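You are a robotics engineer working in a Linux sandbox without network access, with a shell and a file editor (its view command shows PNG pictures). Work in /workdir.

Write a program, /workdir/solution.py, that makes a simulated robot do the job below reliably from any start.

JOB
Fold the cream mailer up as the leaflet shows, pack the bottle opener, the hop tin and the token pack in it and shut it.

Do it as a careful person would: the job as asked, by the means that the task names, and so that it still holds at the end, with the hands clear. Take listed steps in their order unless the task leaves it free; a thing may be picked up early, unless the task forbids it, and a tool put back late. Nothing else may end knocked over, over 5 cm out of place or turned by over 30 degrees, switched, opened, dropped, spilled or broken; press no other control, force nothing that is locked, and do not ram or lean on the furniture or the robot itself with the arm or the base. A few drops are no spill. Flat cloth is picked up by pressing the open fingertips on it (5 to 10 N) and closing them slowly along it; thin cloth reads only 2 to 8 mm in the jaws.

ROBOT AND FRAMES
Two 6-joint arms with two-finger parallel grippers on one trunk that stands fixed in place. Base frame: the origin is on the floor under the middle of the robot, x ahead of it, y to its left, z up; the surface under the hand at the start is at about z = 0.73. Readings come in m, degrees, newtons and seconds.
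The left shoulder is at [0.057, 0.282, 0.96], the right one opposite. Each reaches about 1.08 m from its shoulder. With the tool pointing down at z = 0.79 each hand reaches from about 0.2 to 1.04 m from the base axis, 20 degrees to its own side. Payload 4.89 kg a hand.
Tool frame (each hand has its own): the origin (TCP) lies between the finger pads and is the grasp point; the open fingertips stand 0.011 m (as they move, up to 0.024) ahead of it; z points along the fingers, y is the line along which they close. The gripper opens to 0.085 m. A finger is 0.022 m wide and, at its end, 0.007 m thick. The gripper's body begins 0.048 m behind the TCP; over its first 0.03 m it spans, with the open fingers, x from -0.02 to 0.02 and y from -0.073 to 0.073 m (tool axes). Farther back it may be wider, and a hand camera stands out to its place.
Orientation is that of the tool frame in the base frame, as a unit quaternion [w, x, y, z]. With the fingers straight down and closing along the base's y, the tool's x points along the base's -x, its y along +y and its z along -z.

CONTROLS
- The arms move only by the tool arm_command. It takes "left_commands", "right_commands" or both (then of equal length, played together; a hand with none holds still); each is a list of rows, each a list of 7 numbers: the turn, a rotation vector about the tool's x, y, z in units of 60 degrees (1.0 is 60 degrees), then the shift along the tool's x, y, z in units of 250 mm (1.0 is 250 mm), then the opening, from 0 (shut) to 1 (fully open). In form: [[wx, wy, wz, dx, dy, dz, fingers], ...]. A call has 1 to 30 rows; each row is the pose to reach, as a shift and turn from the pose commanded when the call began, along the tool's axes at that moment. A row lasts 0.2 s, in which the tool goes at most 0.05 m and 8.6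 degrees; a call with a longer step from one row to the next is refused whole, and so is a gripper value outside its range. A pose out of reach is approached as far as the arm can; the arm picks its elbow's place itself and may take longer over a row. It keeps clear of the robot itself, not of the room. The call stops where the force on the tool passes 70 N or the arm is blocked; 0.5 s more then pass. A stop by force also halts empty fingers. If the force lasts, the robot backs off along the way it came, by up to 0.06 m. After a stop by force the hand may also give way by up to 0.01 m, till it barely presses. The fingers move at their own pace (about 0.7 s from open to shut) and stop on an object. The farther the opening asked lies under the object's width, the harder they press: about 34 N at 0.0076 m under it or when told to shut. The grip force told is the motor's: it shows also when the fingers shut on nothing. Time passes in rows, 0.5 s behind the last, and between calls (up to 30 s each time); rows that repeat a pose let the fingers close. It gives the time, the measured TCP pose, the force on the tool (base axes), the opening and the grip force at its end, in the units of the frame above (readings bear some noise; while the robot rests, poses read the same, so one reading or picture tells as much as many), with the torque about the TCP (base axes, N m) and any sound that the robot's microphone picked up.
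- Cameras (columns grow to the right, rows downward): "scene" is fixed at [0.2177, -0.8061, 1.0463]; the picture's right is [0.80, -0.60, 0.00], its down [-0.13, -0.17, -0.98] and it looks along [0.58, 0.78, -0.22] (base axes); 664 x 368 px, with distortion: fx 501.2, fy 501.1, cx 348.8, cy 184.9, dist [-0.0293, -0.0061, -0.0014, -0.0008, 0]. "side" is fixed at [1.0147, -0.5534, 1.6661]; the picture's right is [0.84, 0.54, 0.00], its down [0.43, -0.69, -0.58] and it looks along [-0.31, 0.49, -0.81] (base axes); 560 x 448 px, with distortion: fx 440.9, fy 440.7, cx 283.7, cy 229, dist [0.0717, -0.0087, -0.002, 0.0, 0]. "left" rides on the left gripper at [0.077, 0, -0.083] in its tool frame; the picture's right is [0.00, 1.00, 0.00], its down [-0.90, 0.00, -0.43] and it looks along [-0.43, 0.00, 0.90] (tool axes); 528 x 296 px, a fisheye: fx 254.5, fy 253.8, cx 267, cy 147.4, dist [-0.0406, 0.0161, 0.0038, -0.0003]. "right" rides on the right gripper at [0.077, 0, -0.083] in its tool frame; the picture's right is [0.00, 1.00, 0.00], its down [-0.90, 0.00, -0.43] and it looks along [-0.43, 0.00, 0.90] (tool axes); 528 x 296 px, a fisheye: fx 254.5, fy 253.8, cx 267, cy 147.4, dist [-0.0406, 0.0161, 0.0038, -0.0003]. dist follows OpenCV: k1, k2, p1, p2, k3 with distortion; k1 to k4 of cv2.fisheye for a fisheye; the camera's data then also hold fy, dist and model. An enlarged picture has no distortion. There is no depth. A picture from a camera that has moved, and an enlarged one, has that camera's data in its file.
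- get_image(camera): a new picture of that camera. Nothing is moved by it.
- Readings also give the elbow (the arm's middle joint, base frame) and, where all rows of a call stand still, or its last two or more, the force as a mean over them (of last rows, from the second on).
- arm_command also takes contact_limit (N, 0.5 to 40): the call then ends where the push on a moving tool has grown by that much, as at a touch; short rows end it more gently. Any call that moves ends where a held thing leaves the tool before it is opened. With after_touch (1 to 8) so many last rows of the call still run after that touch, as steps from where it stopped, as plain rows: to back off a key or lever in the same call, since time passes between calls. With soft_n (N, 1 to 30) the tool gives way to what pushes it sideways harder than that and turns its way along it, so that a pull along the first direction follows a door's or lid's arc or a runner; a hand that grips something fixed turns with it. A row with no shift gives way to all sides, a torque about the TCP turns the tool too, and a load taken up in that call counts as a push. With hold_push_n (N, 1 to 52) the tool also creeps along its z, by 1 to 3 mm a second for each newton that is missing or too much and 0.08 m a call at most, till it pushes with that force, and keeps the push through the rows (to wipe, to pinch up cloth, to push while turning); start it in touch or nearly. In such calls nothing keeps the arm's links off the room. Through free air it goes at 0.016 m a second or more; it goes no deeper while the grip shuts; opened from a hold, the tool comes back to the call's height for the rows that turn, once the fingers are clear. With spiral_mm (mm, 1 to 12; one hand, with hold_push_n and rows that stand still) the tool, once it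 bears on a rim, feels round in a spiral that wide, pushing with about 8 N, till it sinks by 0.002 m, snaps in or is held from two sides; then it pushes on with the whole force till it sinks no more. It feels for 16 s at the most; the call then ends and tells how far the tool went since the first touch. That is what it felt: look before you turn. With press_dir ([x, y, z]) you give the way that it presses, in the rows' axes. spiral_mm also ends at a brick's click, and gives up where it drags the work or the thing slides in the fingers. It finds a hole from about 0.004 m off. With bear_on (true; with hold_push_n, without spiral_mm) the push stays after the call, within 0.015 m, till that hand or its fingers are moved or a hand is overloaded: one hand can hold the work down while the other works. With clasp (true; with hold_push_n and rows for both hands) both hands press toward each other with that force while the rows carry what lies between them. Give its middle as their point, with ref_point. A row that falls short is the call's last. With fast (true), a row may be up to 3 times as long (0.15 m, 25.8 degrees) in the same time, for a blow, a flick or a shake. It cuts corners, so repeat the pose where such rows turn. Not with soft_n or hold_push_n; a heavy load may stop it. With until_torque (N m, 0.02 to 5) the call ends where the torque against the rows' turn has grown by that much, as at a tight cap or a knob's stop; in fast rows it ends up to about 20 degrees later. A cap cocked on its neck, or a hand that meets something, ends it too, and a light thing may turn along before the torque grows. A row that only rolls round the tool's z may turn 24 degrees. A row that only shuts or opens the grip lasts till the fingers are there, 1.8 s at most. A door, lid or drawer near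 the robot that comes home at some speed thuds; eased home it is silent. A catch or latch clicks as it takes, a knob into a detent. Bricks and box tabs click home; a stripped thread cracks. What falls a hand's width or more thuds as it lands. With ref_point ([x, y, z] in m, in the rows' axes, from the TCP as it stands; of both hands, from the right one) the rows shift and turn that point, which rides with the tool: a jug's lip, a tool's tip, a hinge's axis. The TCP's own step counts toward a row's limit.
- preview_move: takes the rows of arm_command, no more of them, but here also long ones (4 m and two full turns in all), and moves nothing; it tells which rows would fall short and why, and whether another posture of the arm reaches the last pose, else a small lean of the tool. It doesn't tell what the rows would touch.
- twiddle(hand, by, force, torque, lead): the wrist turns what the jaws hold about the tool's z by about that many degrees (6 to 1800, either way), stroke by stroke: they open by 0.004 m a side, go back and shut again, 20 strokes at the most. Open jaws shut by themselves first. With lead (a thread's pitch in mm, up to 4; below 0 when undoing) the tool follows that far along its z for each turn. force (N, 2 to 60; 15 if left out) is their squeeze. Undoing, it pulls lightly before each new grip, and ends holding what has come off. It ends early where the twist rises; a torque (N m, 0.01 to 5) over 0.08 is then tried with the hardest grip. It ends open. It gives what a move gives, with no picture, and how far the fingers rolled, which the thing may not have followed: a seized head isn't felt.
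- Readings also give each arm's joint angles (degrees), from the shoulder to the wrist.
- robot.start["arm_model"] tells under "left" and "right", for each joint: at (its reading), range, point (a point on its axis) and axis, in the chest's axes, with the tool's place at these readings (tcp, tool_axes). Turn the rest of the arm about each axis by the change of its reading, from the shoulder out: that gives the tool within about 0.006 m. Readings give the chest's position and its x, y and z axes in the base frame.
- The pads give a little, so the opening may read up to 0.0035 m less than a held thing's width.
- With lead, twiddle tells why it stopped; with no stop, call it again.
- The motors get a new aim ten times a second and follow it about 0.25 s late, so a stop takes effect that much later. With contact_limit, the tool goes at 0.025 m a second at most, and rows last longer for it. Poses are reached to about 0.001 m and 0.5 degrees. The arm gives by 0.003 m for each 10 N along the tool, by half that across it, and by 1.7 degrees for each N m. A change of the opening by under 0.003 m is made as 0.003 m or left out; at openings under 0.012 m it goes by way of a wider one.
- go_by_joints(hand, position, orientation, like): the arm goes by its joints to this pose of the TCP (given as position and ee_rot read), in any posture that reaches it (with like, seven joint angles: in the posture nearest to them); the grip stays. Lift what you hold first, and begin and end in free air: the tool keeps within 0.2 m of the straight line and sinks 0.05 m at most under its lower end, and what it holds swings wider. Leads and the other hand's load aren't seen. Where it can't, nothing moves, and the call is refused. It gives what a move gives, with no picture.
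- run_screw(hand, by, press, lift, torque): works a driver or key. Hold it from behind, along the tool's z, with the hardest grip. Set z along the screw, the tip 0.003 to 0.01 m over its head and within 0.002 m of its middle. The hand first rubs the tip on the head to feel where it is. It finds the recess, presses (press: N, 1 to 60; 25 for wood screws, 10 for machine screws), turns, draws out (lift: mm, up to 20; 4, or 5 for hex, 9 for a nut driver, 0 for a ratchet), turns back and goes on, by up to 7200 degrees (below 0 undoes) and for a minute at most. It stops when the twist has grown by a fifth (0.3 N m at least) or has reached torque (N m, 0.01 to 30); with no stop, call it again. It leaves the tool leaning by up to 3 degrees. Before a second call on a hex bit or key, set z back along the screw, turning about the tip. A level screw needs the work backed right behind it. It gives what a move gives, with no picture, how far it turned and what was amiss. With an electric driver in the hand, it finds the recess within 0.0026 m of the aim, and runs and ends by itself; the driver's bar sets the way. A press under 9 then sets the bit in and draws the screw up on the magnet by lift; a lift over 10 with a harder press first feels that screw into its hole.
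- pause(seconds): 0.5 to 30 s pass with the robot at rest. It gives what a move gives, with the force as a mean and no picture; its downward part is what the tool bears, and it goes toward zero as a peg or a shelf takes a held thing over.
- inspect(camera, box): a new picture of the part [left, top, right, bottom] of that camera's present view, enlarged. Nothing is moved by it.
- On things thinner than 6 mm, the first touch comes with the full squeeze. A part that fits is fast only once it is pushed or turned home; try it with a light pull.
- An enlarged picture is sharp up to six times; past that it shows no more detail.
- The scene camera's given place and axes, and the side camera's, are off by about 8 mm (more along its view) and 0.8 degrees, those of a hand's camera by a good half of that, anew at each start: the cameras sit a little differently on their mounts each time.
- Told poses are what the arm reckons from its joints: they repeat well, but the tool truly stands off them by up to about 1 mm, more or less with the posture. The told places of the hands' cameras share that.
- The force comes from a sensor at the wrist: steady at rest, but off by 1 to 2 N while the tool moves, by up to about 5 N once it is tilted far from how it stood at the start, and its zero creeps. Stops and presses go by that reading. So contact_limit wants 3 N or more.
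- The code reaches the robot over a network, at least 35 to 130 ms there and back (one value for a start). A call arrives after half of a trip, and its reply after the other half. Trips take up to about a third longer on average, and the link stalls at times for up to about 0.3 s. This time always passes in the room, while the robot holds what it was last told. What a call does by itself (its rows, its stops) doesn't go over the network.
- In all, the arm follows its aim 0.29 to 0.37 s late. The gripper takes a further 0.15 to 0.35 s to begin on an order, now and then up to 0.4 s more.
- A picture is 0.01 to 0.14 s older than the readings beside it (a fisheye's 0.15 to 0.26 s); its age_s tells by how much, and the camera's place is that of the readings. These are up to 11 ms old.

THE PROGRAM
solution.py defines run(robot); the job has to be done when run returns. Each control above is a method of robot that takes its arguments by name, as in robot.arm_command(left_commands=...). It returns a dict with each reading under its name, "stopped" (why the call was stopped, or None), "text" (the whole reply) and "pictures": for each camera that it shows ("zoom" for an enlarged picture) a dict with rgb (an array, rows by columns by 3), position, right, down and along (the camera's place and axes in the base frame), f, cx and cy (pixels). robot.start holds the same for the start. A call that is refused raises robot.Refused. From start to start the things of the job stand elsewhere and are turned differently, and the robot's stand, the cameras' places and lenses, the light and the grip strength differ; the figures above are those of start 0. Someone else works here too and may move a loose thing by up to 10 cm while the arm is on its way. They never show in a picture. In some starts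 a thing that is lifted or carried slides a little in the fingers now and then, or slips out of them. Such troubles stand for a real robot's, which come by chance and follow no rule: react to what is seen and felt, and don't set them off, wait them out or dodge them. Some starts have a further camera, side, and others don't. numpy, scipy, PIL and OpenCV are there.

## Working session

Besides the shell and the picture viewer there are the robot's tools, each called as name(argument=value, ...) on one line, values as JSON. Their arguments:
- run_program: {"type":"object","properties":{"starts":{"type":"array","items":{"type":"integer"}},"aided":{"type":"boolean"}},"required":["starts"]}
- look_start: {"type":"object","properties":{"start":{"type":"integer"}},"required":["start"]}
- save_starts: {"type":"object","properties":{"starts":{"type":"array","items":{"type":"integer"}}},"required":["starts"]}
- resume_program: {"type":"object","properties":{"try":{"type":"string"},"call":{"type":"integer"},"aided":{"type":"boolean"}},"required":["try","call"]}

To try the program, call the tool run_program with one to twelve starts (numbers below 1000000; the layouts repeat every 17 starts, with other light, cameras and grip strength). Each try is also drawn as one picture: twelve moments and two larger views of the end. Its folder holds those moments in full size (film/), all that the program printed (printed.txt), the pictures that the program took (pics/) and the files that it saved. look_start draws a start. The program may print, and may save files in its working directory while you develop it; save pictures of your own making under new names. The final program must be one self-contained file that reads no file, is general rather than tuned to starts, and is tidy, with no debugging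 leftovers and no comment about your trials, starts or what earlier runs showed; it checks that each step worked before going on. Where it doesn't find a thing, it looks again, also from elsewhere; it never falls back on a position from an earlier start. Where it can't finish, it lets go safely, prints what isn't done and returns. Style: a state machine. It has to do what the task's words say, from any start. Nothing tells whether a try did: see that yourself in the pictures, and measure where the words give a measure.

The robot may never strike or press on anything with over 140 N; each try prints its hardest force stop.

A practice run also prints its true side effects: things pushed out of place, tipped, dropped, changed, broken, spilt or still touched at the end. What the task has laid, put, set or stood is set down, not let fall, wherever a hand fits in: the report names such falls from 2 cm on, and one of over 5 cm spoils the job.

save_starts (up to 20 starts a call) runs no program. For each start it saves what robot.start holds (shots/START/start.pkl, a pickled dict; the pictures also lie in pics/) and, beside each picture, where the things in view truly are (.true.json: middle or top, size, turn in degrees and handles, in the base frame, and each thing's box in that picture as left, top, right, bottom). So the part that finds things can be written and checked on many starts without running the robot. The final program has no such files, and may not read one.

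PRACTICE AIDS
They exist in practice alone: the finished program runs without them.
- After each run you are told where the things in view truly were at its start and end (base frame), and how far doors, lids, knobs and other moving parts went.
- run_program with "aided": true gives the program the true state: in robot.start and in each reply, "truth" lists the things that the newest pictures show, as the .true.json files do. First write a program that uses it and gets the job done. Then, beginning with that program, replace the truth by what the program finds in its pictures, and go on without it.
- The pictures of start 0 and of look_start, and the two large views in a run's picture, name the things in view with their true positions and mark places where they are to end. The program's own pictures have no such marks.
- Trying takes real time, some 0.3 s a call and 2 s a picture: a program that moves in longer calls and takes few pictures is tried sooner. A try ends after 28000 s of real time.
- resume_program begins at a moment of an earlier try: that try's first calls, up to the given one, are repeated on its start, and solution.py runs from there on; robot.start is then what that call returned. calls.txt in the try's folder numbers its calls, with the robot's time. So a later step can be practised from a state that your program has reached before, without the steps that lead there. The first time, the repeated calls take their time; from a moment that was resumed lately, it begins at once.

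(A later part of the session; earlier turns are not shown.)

```bash
cd /workdir && sed -n 1,330p src/f_job.py
```

```text
# ---------------------------------------------------------------------------------------------
# The job
# ---------------------------------------------------------------------------------------------

STANDING = 70
CREASED = 87
SHUT = 87
TRIES = {'align_blank': 14, 'clear_away': 5, 'pack': 4, 'crease_wing': 4}


class Job:
    """A state machine: after each state the hands draw back and look, and what they see picks the next."""

    def __init__(self, robot):
        self.rig = Rig(robot)
        self.mailer = self.table = self.route = self.frame = None
        self.items, self.packed = {}, {}
        self.latched = set()
        self.touched = []
        self.flap_creased = False
        self.tries = Counter()
        self.attempt = 0

    @property
    def folds(self):
        return self.mailer.state

    def run(self):
        while True:
            try:
                state, *arguments = step = self.next_state()
                if state is None:
                    print('The mailer is folded, packed and shut.')
                    return
                self.attempt = self.tries[step]
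                self.tries[step] += 1
                if self.attempt >= TRIES.get(state.__name__, 3):
                    break
                state(*arguments)
            except Setback as setback:
                print(f'{state.__name__} {arguments}: {setback}')
                self.retreat()
            if not self.look():
                break
        print('Not done:', ', '.join(self.left_to_do()))

    def next_state(self):
        """The first step of the job that the last look does not show as done."""
        if self.mailer is None:
            return (self.survey,)
        folds = self.folds
        if folds['lid'] < 20:
            for name in ITEMS:
                if name not in self.items and name not in self.packed:
                    return self.search_for, name
            if folds['F'] < 25:
                self.route = plan_route(self.table, self.frame, self.items.values(), self.route and self.route[-1])
            for name in self.items:
                if self.in_the_way(name):
                    return self.clear_away, name
            if folds['F'] < 25 and not self.aligned():
                return (self.align_blank,)
            if folds['F'] < STANDING:
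                return (self.raise_front_wall,)
            if folds['B'] < STANDING:
                return (self.raise_back_wall,)
            for side in (-1, 1):
                if side not in self.latched and self.open_ears(side):
                    return self.fold_ears, side
            for side in (1, -1):
                if side not in self.latched:
                    return self.roll_side_wall, side
            for name in ITEMS:
                if name not in self.packed:
                    return self.pack, name
                if self.push_needed(name):
                    return self.push_home, name
            if not self.flap_creased:
                return (self.crease_flap,)
            for side in (1, -1):
                if folds['w' + SIDE[side]] < CREASED:
                    return self.crease_wing, side
        return (self.shut_lid if folds['lid'] < SHUT else None,)

    def left_to_do(self):
        steps = ['folding the mailer'] * (len(self.latched) < 2)
        return steps + [f'packing the {name}' for name in ITEMS if name not in self.packed] + ['shutting the lid']

    def aligned(self):
        frame, goal = self.mailer.frame, self.route[-1]
        return -15 < frame.x - goal.x < 13 and abs(frame.y - goal.y) < 18 and abs(wrap(frame.yaw)) < 7

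    def open_ears(self, side):
        return [wall for wall in 'FB' if self.folds['e' + wall + SIDE[side]] < STANDING]

    def room_needed(self):
        """The cells of the table that the card and the hands will still sweep."""
        if self.folds['B'] < STANDING:
            return room_to_fold(self.table, self.route if self.folds['F'] < 25 else [self.mailer.frame])
        return self.table.grid.covered(SIDE_ROOM * (len(self.latched) < 2), [work_place(self.table, self.frame)])

    def in_the_way(self, name):
        """Whether an item hinders the folding, or lies too far off to be taken from straight above."""
        grid, item = self.table.grid, self.items[name]
        distance = grid.distance(self.room_needed())[grid.covered(item.model.values(), [item.frame])]
        return (distance.min(initial=np.inf) < ITEM_MARGIN - 5
                or spare_reach(self.hand_for(name), shifted(self.grip_on(name)[1], z=30)) < 20)

    # Moving and looking -------------------------------------------------------------------------

    def go(self, paths, **options):
        """Leads the hands along paths given in the mailer's frame."""
        return self.rig.move({hand: [self.frame(pose) for pose in path] for hand, path in paths.items()}, **options)

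    def views_from(self, poses):
        self.rig.move({hand: [within_reach(hand, pose)] * 3 for hand, pose in poses.items()})
        return self.rig.views(poses)

    def overview(self, shift=0):
        """Views of the near and the far part of the table."""
        return [view for x, y, ahead in ((470, 260, 0), (690, 300, 10))
                for view in self.views_from({hand: (np.array([x + shift, (y + shift) * hand, 1150]), aim(ahead), 0)
                                             for hand in HAND})]

    def expect(self, **folds):
        """Notes the folds that a state is about to work on, with the angles they should end at."""
        self.touched += folds
        self.folds.update(folds)

    def look(self):
        """Finds the mailer, its folds and the items again. Tells whether it could."""
        for attempt in range(3):
            if self.mailer is None:
                return True
            flat = self.folds['F'] < STANDING
            x, y, _ = self.mailer.frame.point((40 * flat, 0, 0))
            stand = Frame(x - 25 * attempt, y, 0)
            try:
                views = self.views_from({hand: stand(looking(hand, 235 + 35 * flat + 60 * attempt)) for hand in HAND})
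                standing = [wall for wall in 'FB' if self.folds[wall] > 25 and self.folds['lid'] < 20]
                self.mailer = track(self.mailer, views, list(dict.fromkeys(standing + self.touched)))
            except Setback as setback:
                print('look:', setback)
                continue
            self.frame, self.touched = self.mailer.frame, []
            self.note_items(views)
            return True
        return False

    def note_items(self, views):
        """Follows the items on the table and in the box, as far as the views show them."""
        grid, open_table = self.table.grid, self.open_table(views)
        for name, known in self.items.items():
            item = find_item(name, views, grid, open_table & (np.hypot(grid.x - known.frame.x, grid.y - known.frame.y) < 150))
            if item and np.linalg.norm(item.frame.origin - known.frame.origin) > 20:
                self.items[name] = item
        if len(self.latched) < 2 or self.folds['lid'] > 20:
            return
        grid = Grid(self.frame.origin[:2] - 150, self.frame.origin[:2] + 150, 3.0)
        inside = grid.covered([INTERIOR], [self.frame])
        for name in ITEMS:
            if name not in self.items:
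                item = find_item(name, views, grid, inside, CARD, PACKING[name].heading)
                if item:
                    self.packed[name] = item

    def open_table(self, views):
        """The cells of the table's top that neither the mailer nor anything else covers."""
        grid = self.table.grid
        points = self.frame.local(np.c_[grid.x.ravel(), grid.y.ravel(), np.full(grid.x.size, TABLE + 10)])
        hidden = np.all([self.mailer.hidden(points, view) for view in views], 0).reshape(grid.x.shape)
        return self.table.top & ~self.table.obstacles & ~hidden

    def retreat(self):
        """Sets down or lets go of what the hands hold, and draws them out of the work."""
        rig = self.rig
        try:
            if rig.load:
                hand, rig.load = rig.load, None
                if rig.gap(hand) > rig.aims[hand][2] + 3:
                    place, rot, opening = rig.aims[hand]
                    rig.move({hand: [(np.array([*place[:2], TABLE + 20]), rot, opening)]}, contact_limit=6)
            for hand in HAND:
                if rig.gap(hand) > max(1.5, rig.aims[hand][2] + 1):
                    rig.move({hand: [opened(rig.aims[hand], min(85, rig.gap(hand) + 14))]})
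            paths = {}
            for hand, (place, rot, opening) in rig.aims.items():
                back = place - 80 * rot[:, 2]
                paths[hand] = [within_reach(hand, (back, rot, opening))]
                if self.frame:
                    x, y, z = self.frame.local(back)
                    out = self.frame.point((x, hand * max(hand * y, 290), max(z, 170)))
                    paths[hand] += [(out, rot, opening)] * bool(x > 40 and self.folds['B'] > 20)
            rig.move(paths)
        except Setback as setback:
            print('retreat:', setback)

    # States: getting ready ----------------------------------------------------------------------

    def survey(self):
        """Finds the blank, the table and the items, and learns how the cameras sit."""
        cameras = self.rig.cameras = {hand: Camera() for hand in HAND}
        views = self.overview(35 * self.attempt)
        for view in views[:2]:
            view.learn_table_colour()
        blank = find_blank(views)
        x, y, _ = blank.frame.point((55, 0, 0))
        views += self.views_from({hand: (np.array([min(x, 720), y + 170 * hand, 1060]), aim(0, -12 * hand, 80 * hand), 0)
                                  for hand in HAND})
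        blank.fit(views, windows=(9, 7, 5, 3, 2, 2), mounts=[camera.mount for camera in cameras.values()])
        if min(blank.support(views[:2]), blank.support(views[-2:])) < 0.5:
            raise Setback('the flat mailer is not in sight')
        self.mailer, self.frame, self.table = blank, blank.frame, Table(views, blank)
        self.folds.update({name: 0.0 for name in MAILER if name != 'base'})
        for name in ITEMS:
            item = find_item(name, views, self.table.grid, self.open_table(views))
            if item:
                self.items[name] = item

    def search_for(self, name):
        views = self.overview(35 * self.attempt - 35)
        item = find_item(name, views, self.table.grid, self.open_table(views))
        if item is None:
            raise Setback('it is not in sight')
        self.items[name] = item

    def clear_away(self, name):
        """Moves an item that lies in the way of the folding to a free spot."""
        hand = self.hand_for(name)
        grip = self.pick_up(hand, name)
        item = self.items[name]
        others = [other for other in self.items.values() if other is not item]
        x, y = parking_place(self.table, self.room_needed(), item, others, hand, self.route[-1].y)
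        there = shifted(grip, x - item.frame.x, y - item.frame.y)
        del self.items[name]
        self.rig.move({hand: [shifted(grip, z=28), shifted(there, z=28), shifted(there, z=10)]}, step=35)
        self.set_down(hand, there, 20)
        item.state.update(x=x, y=y)
        self.items[name] = item
        self.spot(hand, name)

    def align_blank(self):
        """Slides and turns the flat blank toward the table's edge, one finger in a notch at each end."""
        frames, notches, roll = plan_stroke(self.table, self.route)
        if len(frames) < 2:
            raise Setback('the fingers cannot get at the blank')

        def upright(hand, place, gap, z):
            return place(notch_finger(notches[hand], roll, gap, z))

        def fingers(places, gap, z):
            return {hand: [leant(hand, upright(hand, place, gap, z + table[hand]), leans[hand]) for place in places]
                    for hand in HAND}

        leans = {hand: max(lean_needed(hand, upright(hand, place, 5, 0), 60) for place in frames) for hand in HAND}
        table = dict.fromkeys(HAND, 0)
        views = self.views_from({hand: upright(hand, frames[0], 5, 110) for hand in HAND})
        self.mailer = track(self.mailer, views, [])
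        seen = self.mailer.frame
        if np.hypot(seen.x - frames[0].x, seen.y - frames[0].y) > 8 or abs(wrap(seen.yaw - frames[0].yaw)) > 3:
            raise Setback('the blank has been moved')
        self.rig.move(fingers([seen], 5, 12))
        self.rig.move(fingers([seen], 5, 3), contact_limit=8)
        self.rig.move(fingers([seen] * 2, 5, -1))
        table = {hand: self.rig.tip_height(hand) for hand in HAND}
        log('   table', table)  # dev
        if max(table.values()) > 2.4:
            raise Setback('a finger came down on the card')
        self.rig.move(fingers([seen], 5, 1))
        self.rig.move(fingers([seen] + frames[1:] + frames[-1:], 1, 1), step=20)
        self.folds.update(x=frames[-1].x, y=frames[-1].y, yaw=frames[-1].yaw)
        self.rig.move({hand: fingers(frames[-1:], 4, 3)[hand] + fingers(frames[-1:], 4, 60)[hand] for hand in HAND})

    # States: folding ----------------------------------------------------------------------------

    def raise_front_wall(self):
        """Lifts the overhanging wall from below and bends it well past upright, so that it stays up."""
        seen = self.folds['F']
        self.expect(F=84)
        hold = touching((18, 10, CARD), EZ, aim(0, -28))
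        angles = [a for a in (*range(0, 130, 10), 128, 135, 141, 146, 146) if a > seen - 15]
        start = front_wall_finger(angles[0])
        self.go({1: [shifted(hold, z=60), shifted(hold, z=3)], -1: [shifted(start, -10, 0, 90), shifted(start, -10)]})
        self.rig.bear_down(1, 22)
        self.go({-1: [shifted(start, z=-12)] + [front_wall_finger(a) for a in angles if a <= 30]}, step=10)
        self.go({-1: [front_wall_finger(a) for a in angles if a > 30]})
        self.rig.wait(12)
        back = [pushing({'F': a}, 'F', -108, -30, aim(22, 20)) for a in (130, 110, 90, 70)]
        self.go({-1: back + [shifted(back[-1], -10, -15, 60)]})
        self.go({1: [shifted(hold, z=100)]})

    def raise_back_wall(self):
        """Tips the blank by its front wall to get a finger under the lid, then bends the back wall over."""
        front, seen = self.folds['F'], self.folds['B']
        self.expect(B=90, eBL=-24, eBR=-24)
        corner_hold = touching((-15, 170, CARD), EZ, aim(0, -30))
        if seen < 25:
            low = touching((260, -62, 2), EZ, UNDER_LID)
            middle_hold = touching((5, 0, CARD), EZ, aim(5, -28))
            self.pinch(1, 25)
            self.slide_box(1, min(self.frame.x, max(595, self.table.edge + 45)), pinching(1, front, 0, 25))
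            self.go({-1: [shifted(aside(-1), 100), shifted(low, 0, -100, 120), shifted(low, 0, -100, 5)]})
            self.go({1: [swung(pinching(1, front - 15, 0, 25), EX, -14, (0, 200, 0))]}, step=30, swing=5)
            self.go({-1: [low]}, step=25)
            self.go({1: [shifted(pinching(1, front - 5, 0, 25), z=1)], -1: [lid_lifter(11)]}, step=25, swing=5)
            self.go({1: [pinching(1, front - 5, 30, 25)]})
            self.go({1: [shifted(pinching(1, front, 30, 25), -10, 0, 60), shifted(middle_hold, z=75),
                         shifted(middle_hold, z=8)]})
            self.rig.bear_down(1, 20)
            self.go({-1: [lid_lifter(a) for a in (*range(15, 91, 5), 80, 70, 60, 50, 40)]})
            self.go({1: [shifted(middle_hold, z=20), shifted(corner_hold, z=20), shifted(corner_hold, z=3)]})
        else:
            self.go({1: [shifted(corner_hold, -30, 30, 120), shifted(corner_hold, z=3)],
                     -1: [aside(-1), shifted(lid_lifter(seen - 12), y=-150), lid_lifter(seen - 12)]})
        self.rig.bear_down(1, 30)
        self.go({-1: [lid_lifter(a) for a in range(50, 101, 10) if a > seen - 12]
                 + [pushing({'B': a}, 'flap', 268, -66, UNDER_LID) for a in (112, 120, 126)]})
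        steep = aim(-10, 15, 90)
        self.go({-1: [pushing({'B': 126}, 'lid', 190, -40, turn(EZ, 25) @ aim(0, 45, 90)),
                      pushing({'B': 126}, 'B', 110, -10, steep)]}, step=30)
        self.go({-1: [pushing({'B': a}, 'B', 110, -10, steep) for a in (134, 140, 145, 150, 154, 158, 160, 160)]})
        self.rig.wait(14)
        self.go({-1: [pushing({'B': a}, 'B', 110, -10, steep) for a in (135, 115)] + [tip_at((150, -10, 60), steep)]},
                step=30)
        self.go({-1: [tip_at((150, -270, 130), steep), aside(-1)], 1: [shifted(corner_hold, -20, 30, 130)]})

    def pinch(self, hand, y):
        """Takes the front wall between the jaws, while the other hand goes to wait beside the box."""
```

```bash
cd /workdir && sed -n 330,600p src/f_job.py; cat dev/ed.py
```

```text
        """Takes the front wall between the jaws, while the other hand goes to wait beside the box."""
        wide = pinching(hand, self.folds['F'], 42, y)
        self.go({hand: [shifted(wide, z=85), wide], -hand: [aside(-hand)]})
        self.go({hand: [opened(wide, 0)]})
        if not 1.5 < self.rig.gap(hand) < 5:
            raise Setback('the jaws missed the front wall')

    def slide_box(self, hand, x, grip):
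        """Squares the pinched box to the robot, that far from it."""
        self.frame = Frame(x, self.frame.y, 0)
        self.folds.update(x=x, yaw=0.0)
        self.go({hand: [grip]}, step=15, swing=4)

    def hold_box(self, hand):
        """Holds the box by its front wall at its work place."""
        self.pinch(hand, 45 * hand)
        self.slide_box(hand, work_place(self.table, self.frame).x, pinching(hand, 88, 0, 45 * hand))

    def release_box(self, hand):
        self.go({hand: [pinching(hand, 88, 30, 45 * hand)]})
        self.go({hand: [shifted(pinching(hand, 88, 30, 45 * hand), z=85)]})

    def fold_ears(self, side):
        """Sweeps the ears of one side far into the box; they spring back to a right angle."""
        walls = self.open_ears(side)
        self.expect(**{'e' + wall + SIDE[side]: 84 for wall in walls})
        self.hold_box(-side)
        self.go({side: [shifted(ear_finger(side, 'F', 88, 0, 6), 0, 75 * side, 90)]})
        for wall in walls:
            standing, start, deepest = (88, -20, 146) if wall == 'F' else (self.folds['B'], -58, 152)

            def finger(angle, gap=0):
                return ear_finger(side, wall, standing, angle, gap)

            sweep = (start / 2, 0, 15, 30, 50, 70, 90, 110, 125, 138, deepest, deepest)
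            self.go({side: [shifted(finger(0, 6), y=75 * side), shifted(finger(start, 6), y=45 * side), finger(start, 6)]
                     + [finger(a) for a in sweep]})
            self.rig.wait(3 + 4 * self.attempt)
            self.go({side: [finger(a) for a in (130, 110, 90, 70)] + [shifted(finger(70), y=75 * side)]})
        self.go({side: [aside(side)]})
        self.release_box(-side)

    def roll_side_wall(self, side):
        """Raises a side, rolls its inner wall over the ears and presses the tabs into their slots."""
        holder, first = -side, not self.latched
        self.expect(**side_folds(side, 90, 85, 95))
        self.hold_box(holder)
        if first:
            self.straighten_back_wall(side)
        low = touching((-10, 226 * side, 2), EZ, aim(0, -45 * side))
        tipped = swung(pinching(holder, 80 if first else 88, 0, 45 * holder), EX, side * (6 if first else 7),
                       (0, holder * (200 if first else 103), 0))
        self.go({side: [shifted(low, 0, 45 * side, 110)]})
        self.go({side: [shifted(low, 0, 35 * side, 60), shifted(low, y=30 * side)], holder: [tipped]}, swing=6)
        self.go({side: [low]}, step=15)
        self.go({holder: [pinching(holder, 89, 0, 45 * holder)], side: [side_lifter(side, 17)]}, step=20, swing=4)
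        if self.rig.force(holder)[2] > 12:
            raise Setback('the front wall slid in the jaws')
        self.go({side: [side_lifter(side, a) for a in (25, 35, 45)] + [side_pusher(side, a) for a in (55, 65, 75, 85, 90)]
                 + [side_pusher(side, 90, a) for a in (15, 30)]})
        self.go({side: [side_roller(side, rolled, lean, 60, y) for rolled, lean, y in (
            *[(30, 45, 213)] * 3, (45, 42, 213), (60, 38, 215), (75, 32, 218), (90, 25, 220), (102, 18, 222),
            (115, 12, 224))]})
        grip = self.squeeze_side(side)
        self.go({side: [shifted(grip, z=-5)] * 2})
        self.go({side: [shifted(opened(grip, 30), z=-5)]})
        top = touching((-10, 97 * side, 67), EZ, aim())
        self.go({side: [shifted(opened(grip, 30), z=70)] + [shifted(top, z=25)] * 5 + [shifted(top, z=2)]})
        for depth in (7, 10):
            self.go({side: [shifted(top, z=-depth)] * 3}, step=4)
            if self.rig.clicks >= 2:
                break
        else:
            raise Setback('the tabs did not click home')
        self.latched.add(side)
        self.rig.clicks, self.touched = 0, []
        self.folds.update(side_folds(side, 90, 85, 95), **{'e' + wall + SIDE[side]: 90 for wall in 'FB'})
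        self.go({side: [shifted(top, z=40), aside(side)]})
        self.release_box(holder)

    def squeeze_side(self, side):
        """Shuts the jaws in stages till the inner wall lies flat on the ears; returns that grip."""
        grip = opened(side_roller(side, 180, 0), 0)
        for _ in range(3):
            for rolled in (135, 150, 165, 180):
                self.go({side: [side_roller(side, rolled, 0)] * 2})
                if np.linalg.norm(self.rig.force(side)) > 30:
                    raise Setback('the inner wall jams')
            self.go({side: [grip]})
            if self.rig.gap(side) < 11.5:
                return grip
            self.go({side: [opened(grip, 36)]})
        raise Setback('the inner wall does not lie flat')

    def straighten_back_wall(self, side):
        """Pushes the lid's wing till the back wall is upright, so that the ears clear the wall's top."""
        def finger(angle):
            return pushing({'B': angle}, 'w' + SIDE[side], 200, 130 * side, aim(-10, -45 * side))

        self.go({side: [shifted(finger(68), y=70 * side)] + [finger(a) for a in (68, 80, 86, 91, 91)]})
        self.go({side: [finger(80), shifted(finger(80), y=60 * side)]})

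    # States: packing ----------------------------------------------------------------------------

    def hand_for(self, name):
        return 1 if self.items[name].frame.y > (self.route[-1] if self.folds['F'] < 25 else self.frame).y else -1

    def grip_on(self, name):
        """The roll on the item that keeps the hand's camera nearest to the robot, and that grip."""
        item, packing = self.items[name], PACKING[name]
        if SYMMETRY[name] < 90:
            item.state['yaw'] = 0.0
        roll = min(packing.rolls, key=lambda roll: abs(wrap(roll - item.frame.yaw)))
        return roll, item.frame(packing.grip(roll))

    def spot(self, hand, name):
        """Looks at an item from close above; tells how far it lies from where it was thought to."""
        above = shifted(opened(self.grip_on(name)[1], 0), z=135)
        known = self.items.pop(name).frame.origin[:2]
        for shift in ((0, 0, 0), (0, 70 * hand, 20), (-60, 40 * hand, 40)):
            views = self.views_from({hand: shifted(above, *shift)})
            item = find_item(name, views, Grid(known - 160, known + 160, 3.0))
            if item:
                self.items[name] = item
                return np.linalg.norm(item.frame.origin[:2] - known)
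        raise Setback('it is no longer there')

    def pick_up(self, hand, name):
        """Shuts the jaws on an item on the table; returns the grip."""
        width = PACKING[name].width
        if self.folds['B'] > 25:
            self.go({hand: [aside(hand)], -hand: [aside(-hand)]})
        if self.spot(hand, name) > 15:
            self.spot(hand, name)
        grip = within_reach(hand, opened(self.grip_on(name)[1], min(85, width + 28)), 30)
        self.rig.move({hand: [within_reach(hand, shifted(grip, z=100))] * 3 + [shifted(grip, z=22)]})
        if self.rig.move({hand: [grip]}, contact_limit=6):
            raise Setback('a finger came down on something')
        grip = opened(grip, width - 8)
        self.rig.move({hand: [grip]})
        if abs(self.rig.gap(hand) - width) > 4.5:
            raise Setback('the jaws missed it')
        self.rig.load = hand
        return grip

    def set_down(self, hand, grip, clearance):
        """Lowers what the hand holds till it touches, opens the jaws by the clearance and lifts them."""
        rig = self.rig
        if rig.gap(hand) < grip[2] + 3:
            raise Setback('it slipped out of the jaws')
        rig.move({hand: [shifted(grip, z=-1)]}, contact_limit=5)
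        log('   set down %.1f' % (rig.position(hand)[2] - grip[0][2]))  # dev
        free = opened(rig.aims[hand], min(85, grip[2] + 8 + clearance))
        rig.load = None
        rig.move({hand: [free]})
        rig.move({hand: [shifted(free, *(-100 * free[1][:, 2]))]})

    def pack(self, name):
        """Carries an item in front of the upright lid and sets it down in the box."""
        hand, packing = self.hand_for(name), PACKING[name]
        grip = self.pick_up(hand, name)
        roll = self.grip_on(name)[0] - packing.heading if name == 'bottle opener' else 0
        rot = aim(*packing.lean, wrap(roll))
        height = CARD + 4 + packing.width / 2 * abs(rot[2, 1])
        down = opened(tip_at((*packing.spot, height), rot, packing.width), grip[2])
        beside = shifted(down, -45 - packing.spot[0], 270 * hand - packing.spot[1], 82)
        del self.items[name]
        self.rig.move({hand: [shifted(grip, z=28)]})
        self.go({hand: [(beside[0], DOWN, grip[2]), beside, shifted(down, -25, 0, 82), shifted(down, z=75),
                        shifted(down, z=24)]}, step=35)
        self.set_down(hand, self.frame(down), 6)
        self.go({hand: [shifted(aside(hand), y=-100 * hand)]})

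    def push_needed(self, name):
        """How far the item packed last is still to be pushed to leave room for the next."""
        if list(self.packed)[-1] != name or self.tries[self.push_home, name] >= 2:
            return 0
        x, y, _ = self.frame.local(self.packed[name].frame.origin)
        distance = {'bottle opener': 37 - x, 'hop tin': 58 - y}.get(name, 0)
        return distance if distance > 3.5 else 0

    def push_home(self, name):
        """Pushes the opener back toward the lid, or the tin toward the left wall."""
        item, distance = self.packed[name], self.push_needed(name)
        x, y, _ = self.frame.local(item.frame.origin)
        if name == 'bottle opener':
            way = EX
            start, end = (tip_at((x - 26.5 + travel, y - 10, CARD + 5), turn(EZ, -5.7) @ aim(lean), 62)
                          for travel, lean in ((-7, 0), (distance, 8)))
        else:
            way = EY
            start, end = (touching((x, y - 27 + travel, CARD + 4), -EY, aim(), 4.5) for travel in (-6, distance))
        self.go({1: [shifted(start, -15, 0, 110), shifted(start, z=90), shifted(start, z=22)], -1: [aside(-1)]})
        if self.go({1: [start]}, contact_limit=6):
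            raise Setback('a finger came down on something')
        self.go({1: [end, end]}, step=8)
        self.go({1: [shifted(end, *(-5 * way)), shifted(end, *(-5 * way - 110 * end[1][:, 2]))]})

    # States: shutting ---------------------------------------------------------------------------

    def crease_flap(self):
        standing = self.folds['B']
        self.folds['flap'] = 38
        self.hold_box(-1)
        wide = flap_grip(standing, 0, 45)
        self.go({1: [shifted(wide, 0, 90, 25), shifted(wide, 0, 70, 25), wide]})
        self.go({1: [flap_grip(standing, 0, 0)]})
        if not 1.5 < self.rig.gap(1) < 5:
            raise Setback('the jaws missed the flap')
        self.go({1: [flap_grip(standing, a, 0) for a in (*np.linspace(8, 85, 11), *np.linspace(77, 47, 5))]})
        self.flap_creased = True
        self.go({1: [flap_grip(standing, 47, 20)]})
        self.go({1: [shifted(flap_grip(standing, 47, 20), 0, 130, 10), aside(1)]})
        self.release_box(-1)

    def crease_wing(self, side):
        """Squeezes a wing almost flat onto the lid; it springs back to a little over a right angle."""
        self.expect(**{'w' + SIDE[side]: 92})
        behind = wing_grip(side, 0, 48, 80, opening=60, gap=15)
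        sweep = [wing_grip(side, angle, out, standing, lid, 60) for angle, out, standing, lid in (
            (0, 48, 85, 0), (12, 48, 91, 3), (28, 48, 92, 4), (45, 48, 92, 4), (60, 47, 92, 3), (75, 46, 91, 2),
            (90, 44, 89, 0), (105, 42, 87, 0), (120, 39, 86, 0), (132, 36, 86, 0))]
        self.hold_box(-side)
        self.go({side: [shifted(behind, -60, 80 * side, 30), shifted(behind, 0, 45 * side, 15), behind] + sweep})
        self.go({side: [wing_grip(side, a, 34, 86) for a in (142, 142, 152, 152, 163, 163)]})
        self.rig.wait(2 + 5 * self.attempt)
        self.go({side: sweep[-1:] * 3 + sweep[-2:4:-1] + [shifted(sweep[5], 0, 80 * side, 20), aside(side)]})
        self.release_box(-side)

    def shut_lid(self):
        """Brings the lid down with the flap tucked under it, the other hand backing the box, and presses it shut."""
        seen = self.folds['lid']
        self.expect(lid=91)
        self.folds['flap'] = 89
        backing = pushing({'B': 90}, 'B', 110, 75, aim(-14, -58), -1.5)
        over = astride_lid(0, 42, -10, 48, 75)
        self.go({1: [aside(1), shifted(backing, 25, 170, 60), shifted(backing, 20, 0, 5)],
                 -1: [shifted(over, -20, -200, 50)]})
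        self.go({1: [backing] * 2}, step=10)
        if seen < 75:
            self.go({-1: [shifted(over, z=35), over]})
            self.go({-1: [astride_lid(*stage, 75) for stage in (
                (4, 55, -10, 48), (12, 66, -10, 48), (22, 74, -8, 47), (32, 82, -4, 46), (32, 82, -4, 46))]}, step=15)
            for stage in ((42, 90, 2, 44), (48, 100, 10, 41), (53, 110, 17, 39), (58, 118, 22, 37),
                          (63, 116, 24, 37), (68, 112, 25, 37)):
                self.go({-1: [astride_lid(*stage)] * 2}, step=15)
                self.check_lid_yields()
            self.go({-1: [on_lid(69, 20)] * 2})
            for lid, lean in ((74, 15), (80, 10), (85, 5), (89, 3)):
                self.go({-1: [on_lid(lid, lean)]}, step=8)
                self.check_lid_yields()
            self.go({-1: [shifted(on_lid(89, 3), z=40)]})
        presses = [pushing({'B': 90, 'lid': a}, 'lid', 228, 0, aim(10)) for a in (70, 78, 84, 88, 90, 92, 92)]
        self.go({-1: [shifted(presses[0], z=10)] * 3 + presses})
        self.rig.wait(3)
        self.go({-1: [shifted(presses[-1], z=100)],
                 1: [shifted(backing, 20, 0, 10), shifted(backing, 20, 170, 100), aside(1)]})

    def check_lid_yields(self):
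        if np.linalg.norm(self.rig.force(-1)) > 18:
            raise Setback('the lid meets something')


def run(robot):
    Job(robot).run()
def sub(f,a,b,n=1):
    s=open(f).read(); assert s.count(a)>=1,(f,a)
    if n==1: assert s.count(a)==1,(f,a,s.count(a))
    open(f,'w').write(s.replace(a,b))
def block(f,start,end,new):
    s=open(f).read(); a=s.index(start); b=s.index(end,a+1) if end else len(s); open(f,'w').write(s[:a]+new+s[b:])
A,B,C,D,E,F=['/workdir/src/'+x for x in ('a_geom.py','b_vis.py','c_rig.py','d_plan.py','e_moves.py','f_job.py')]
```

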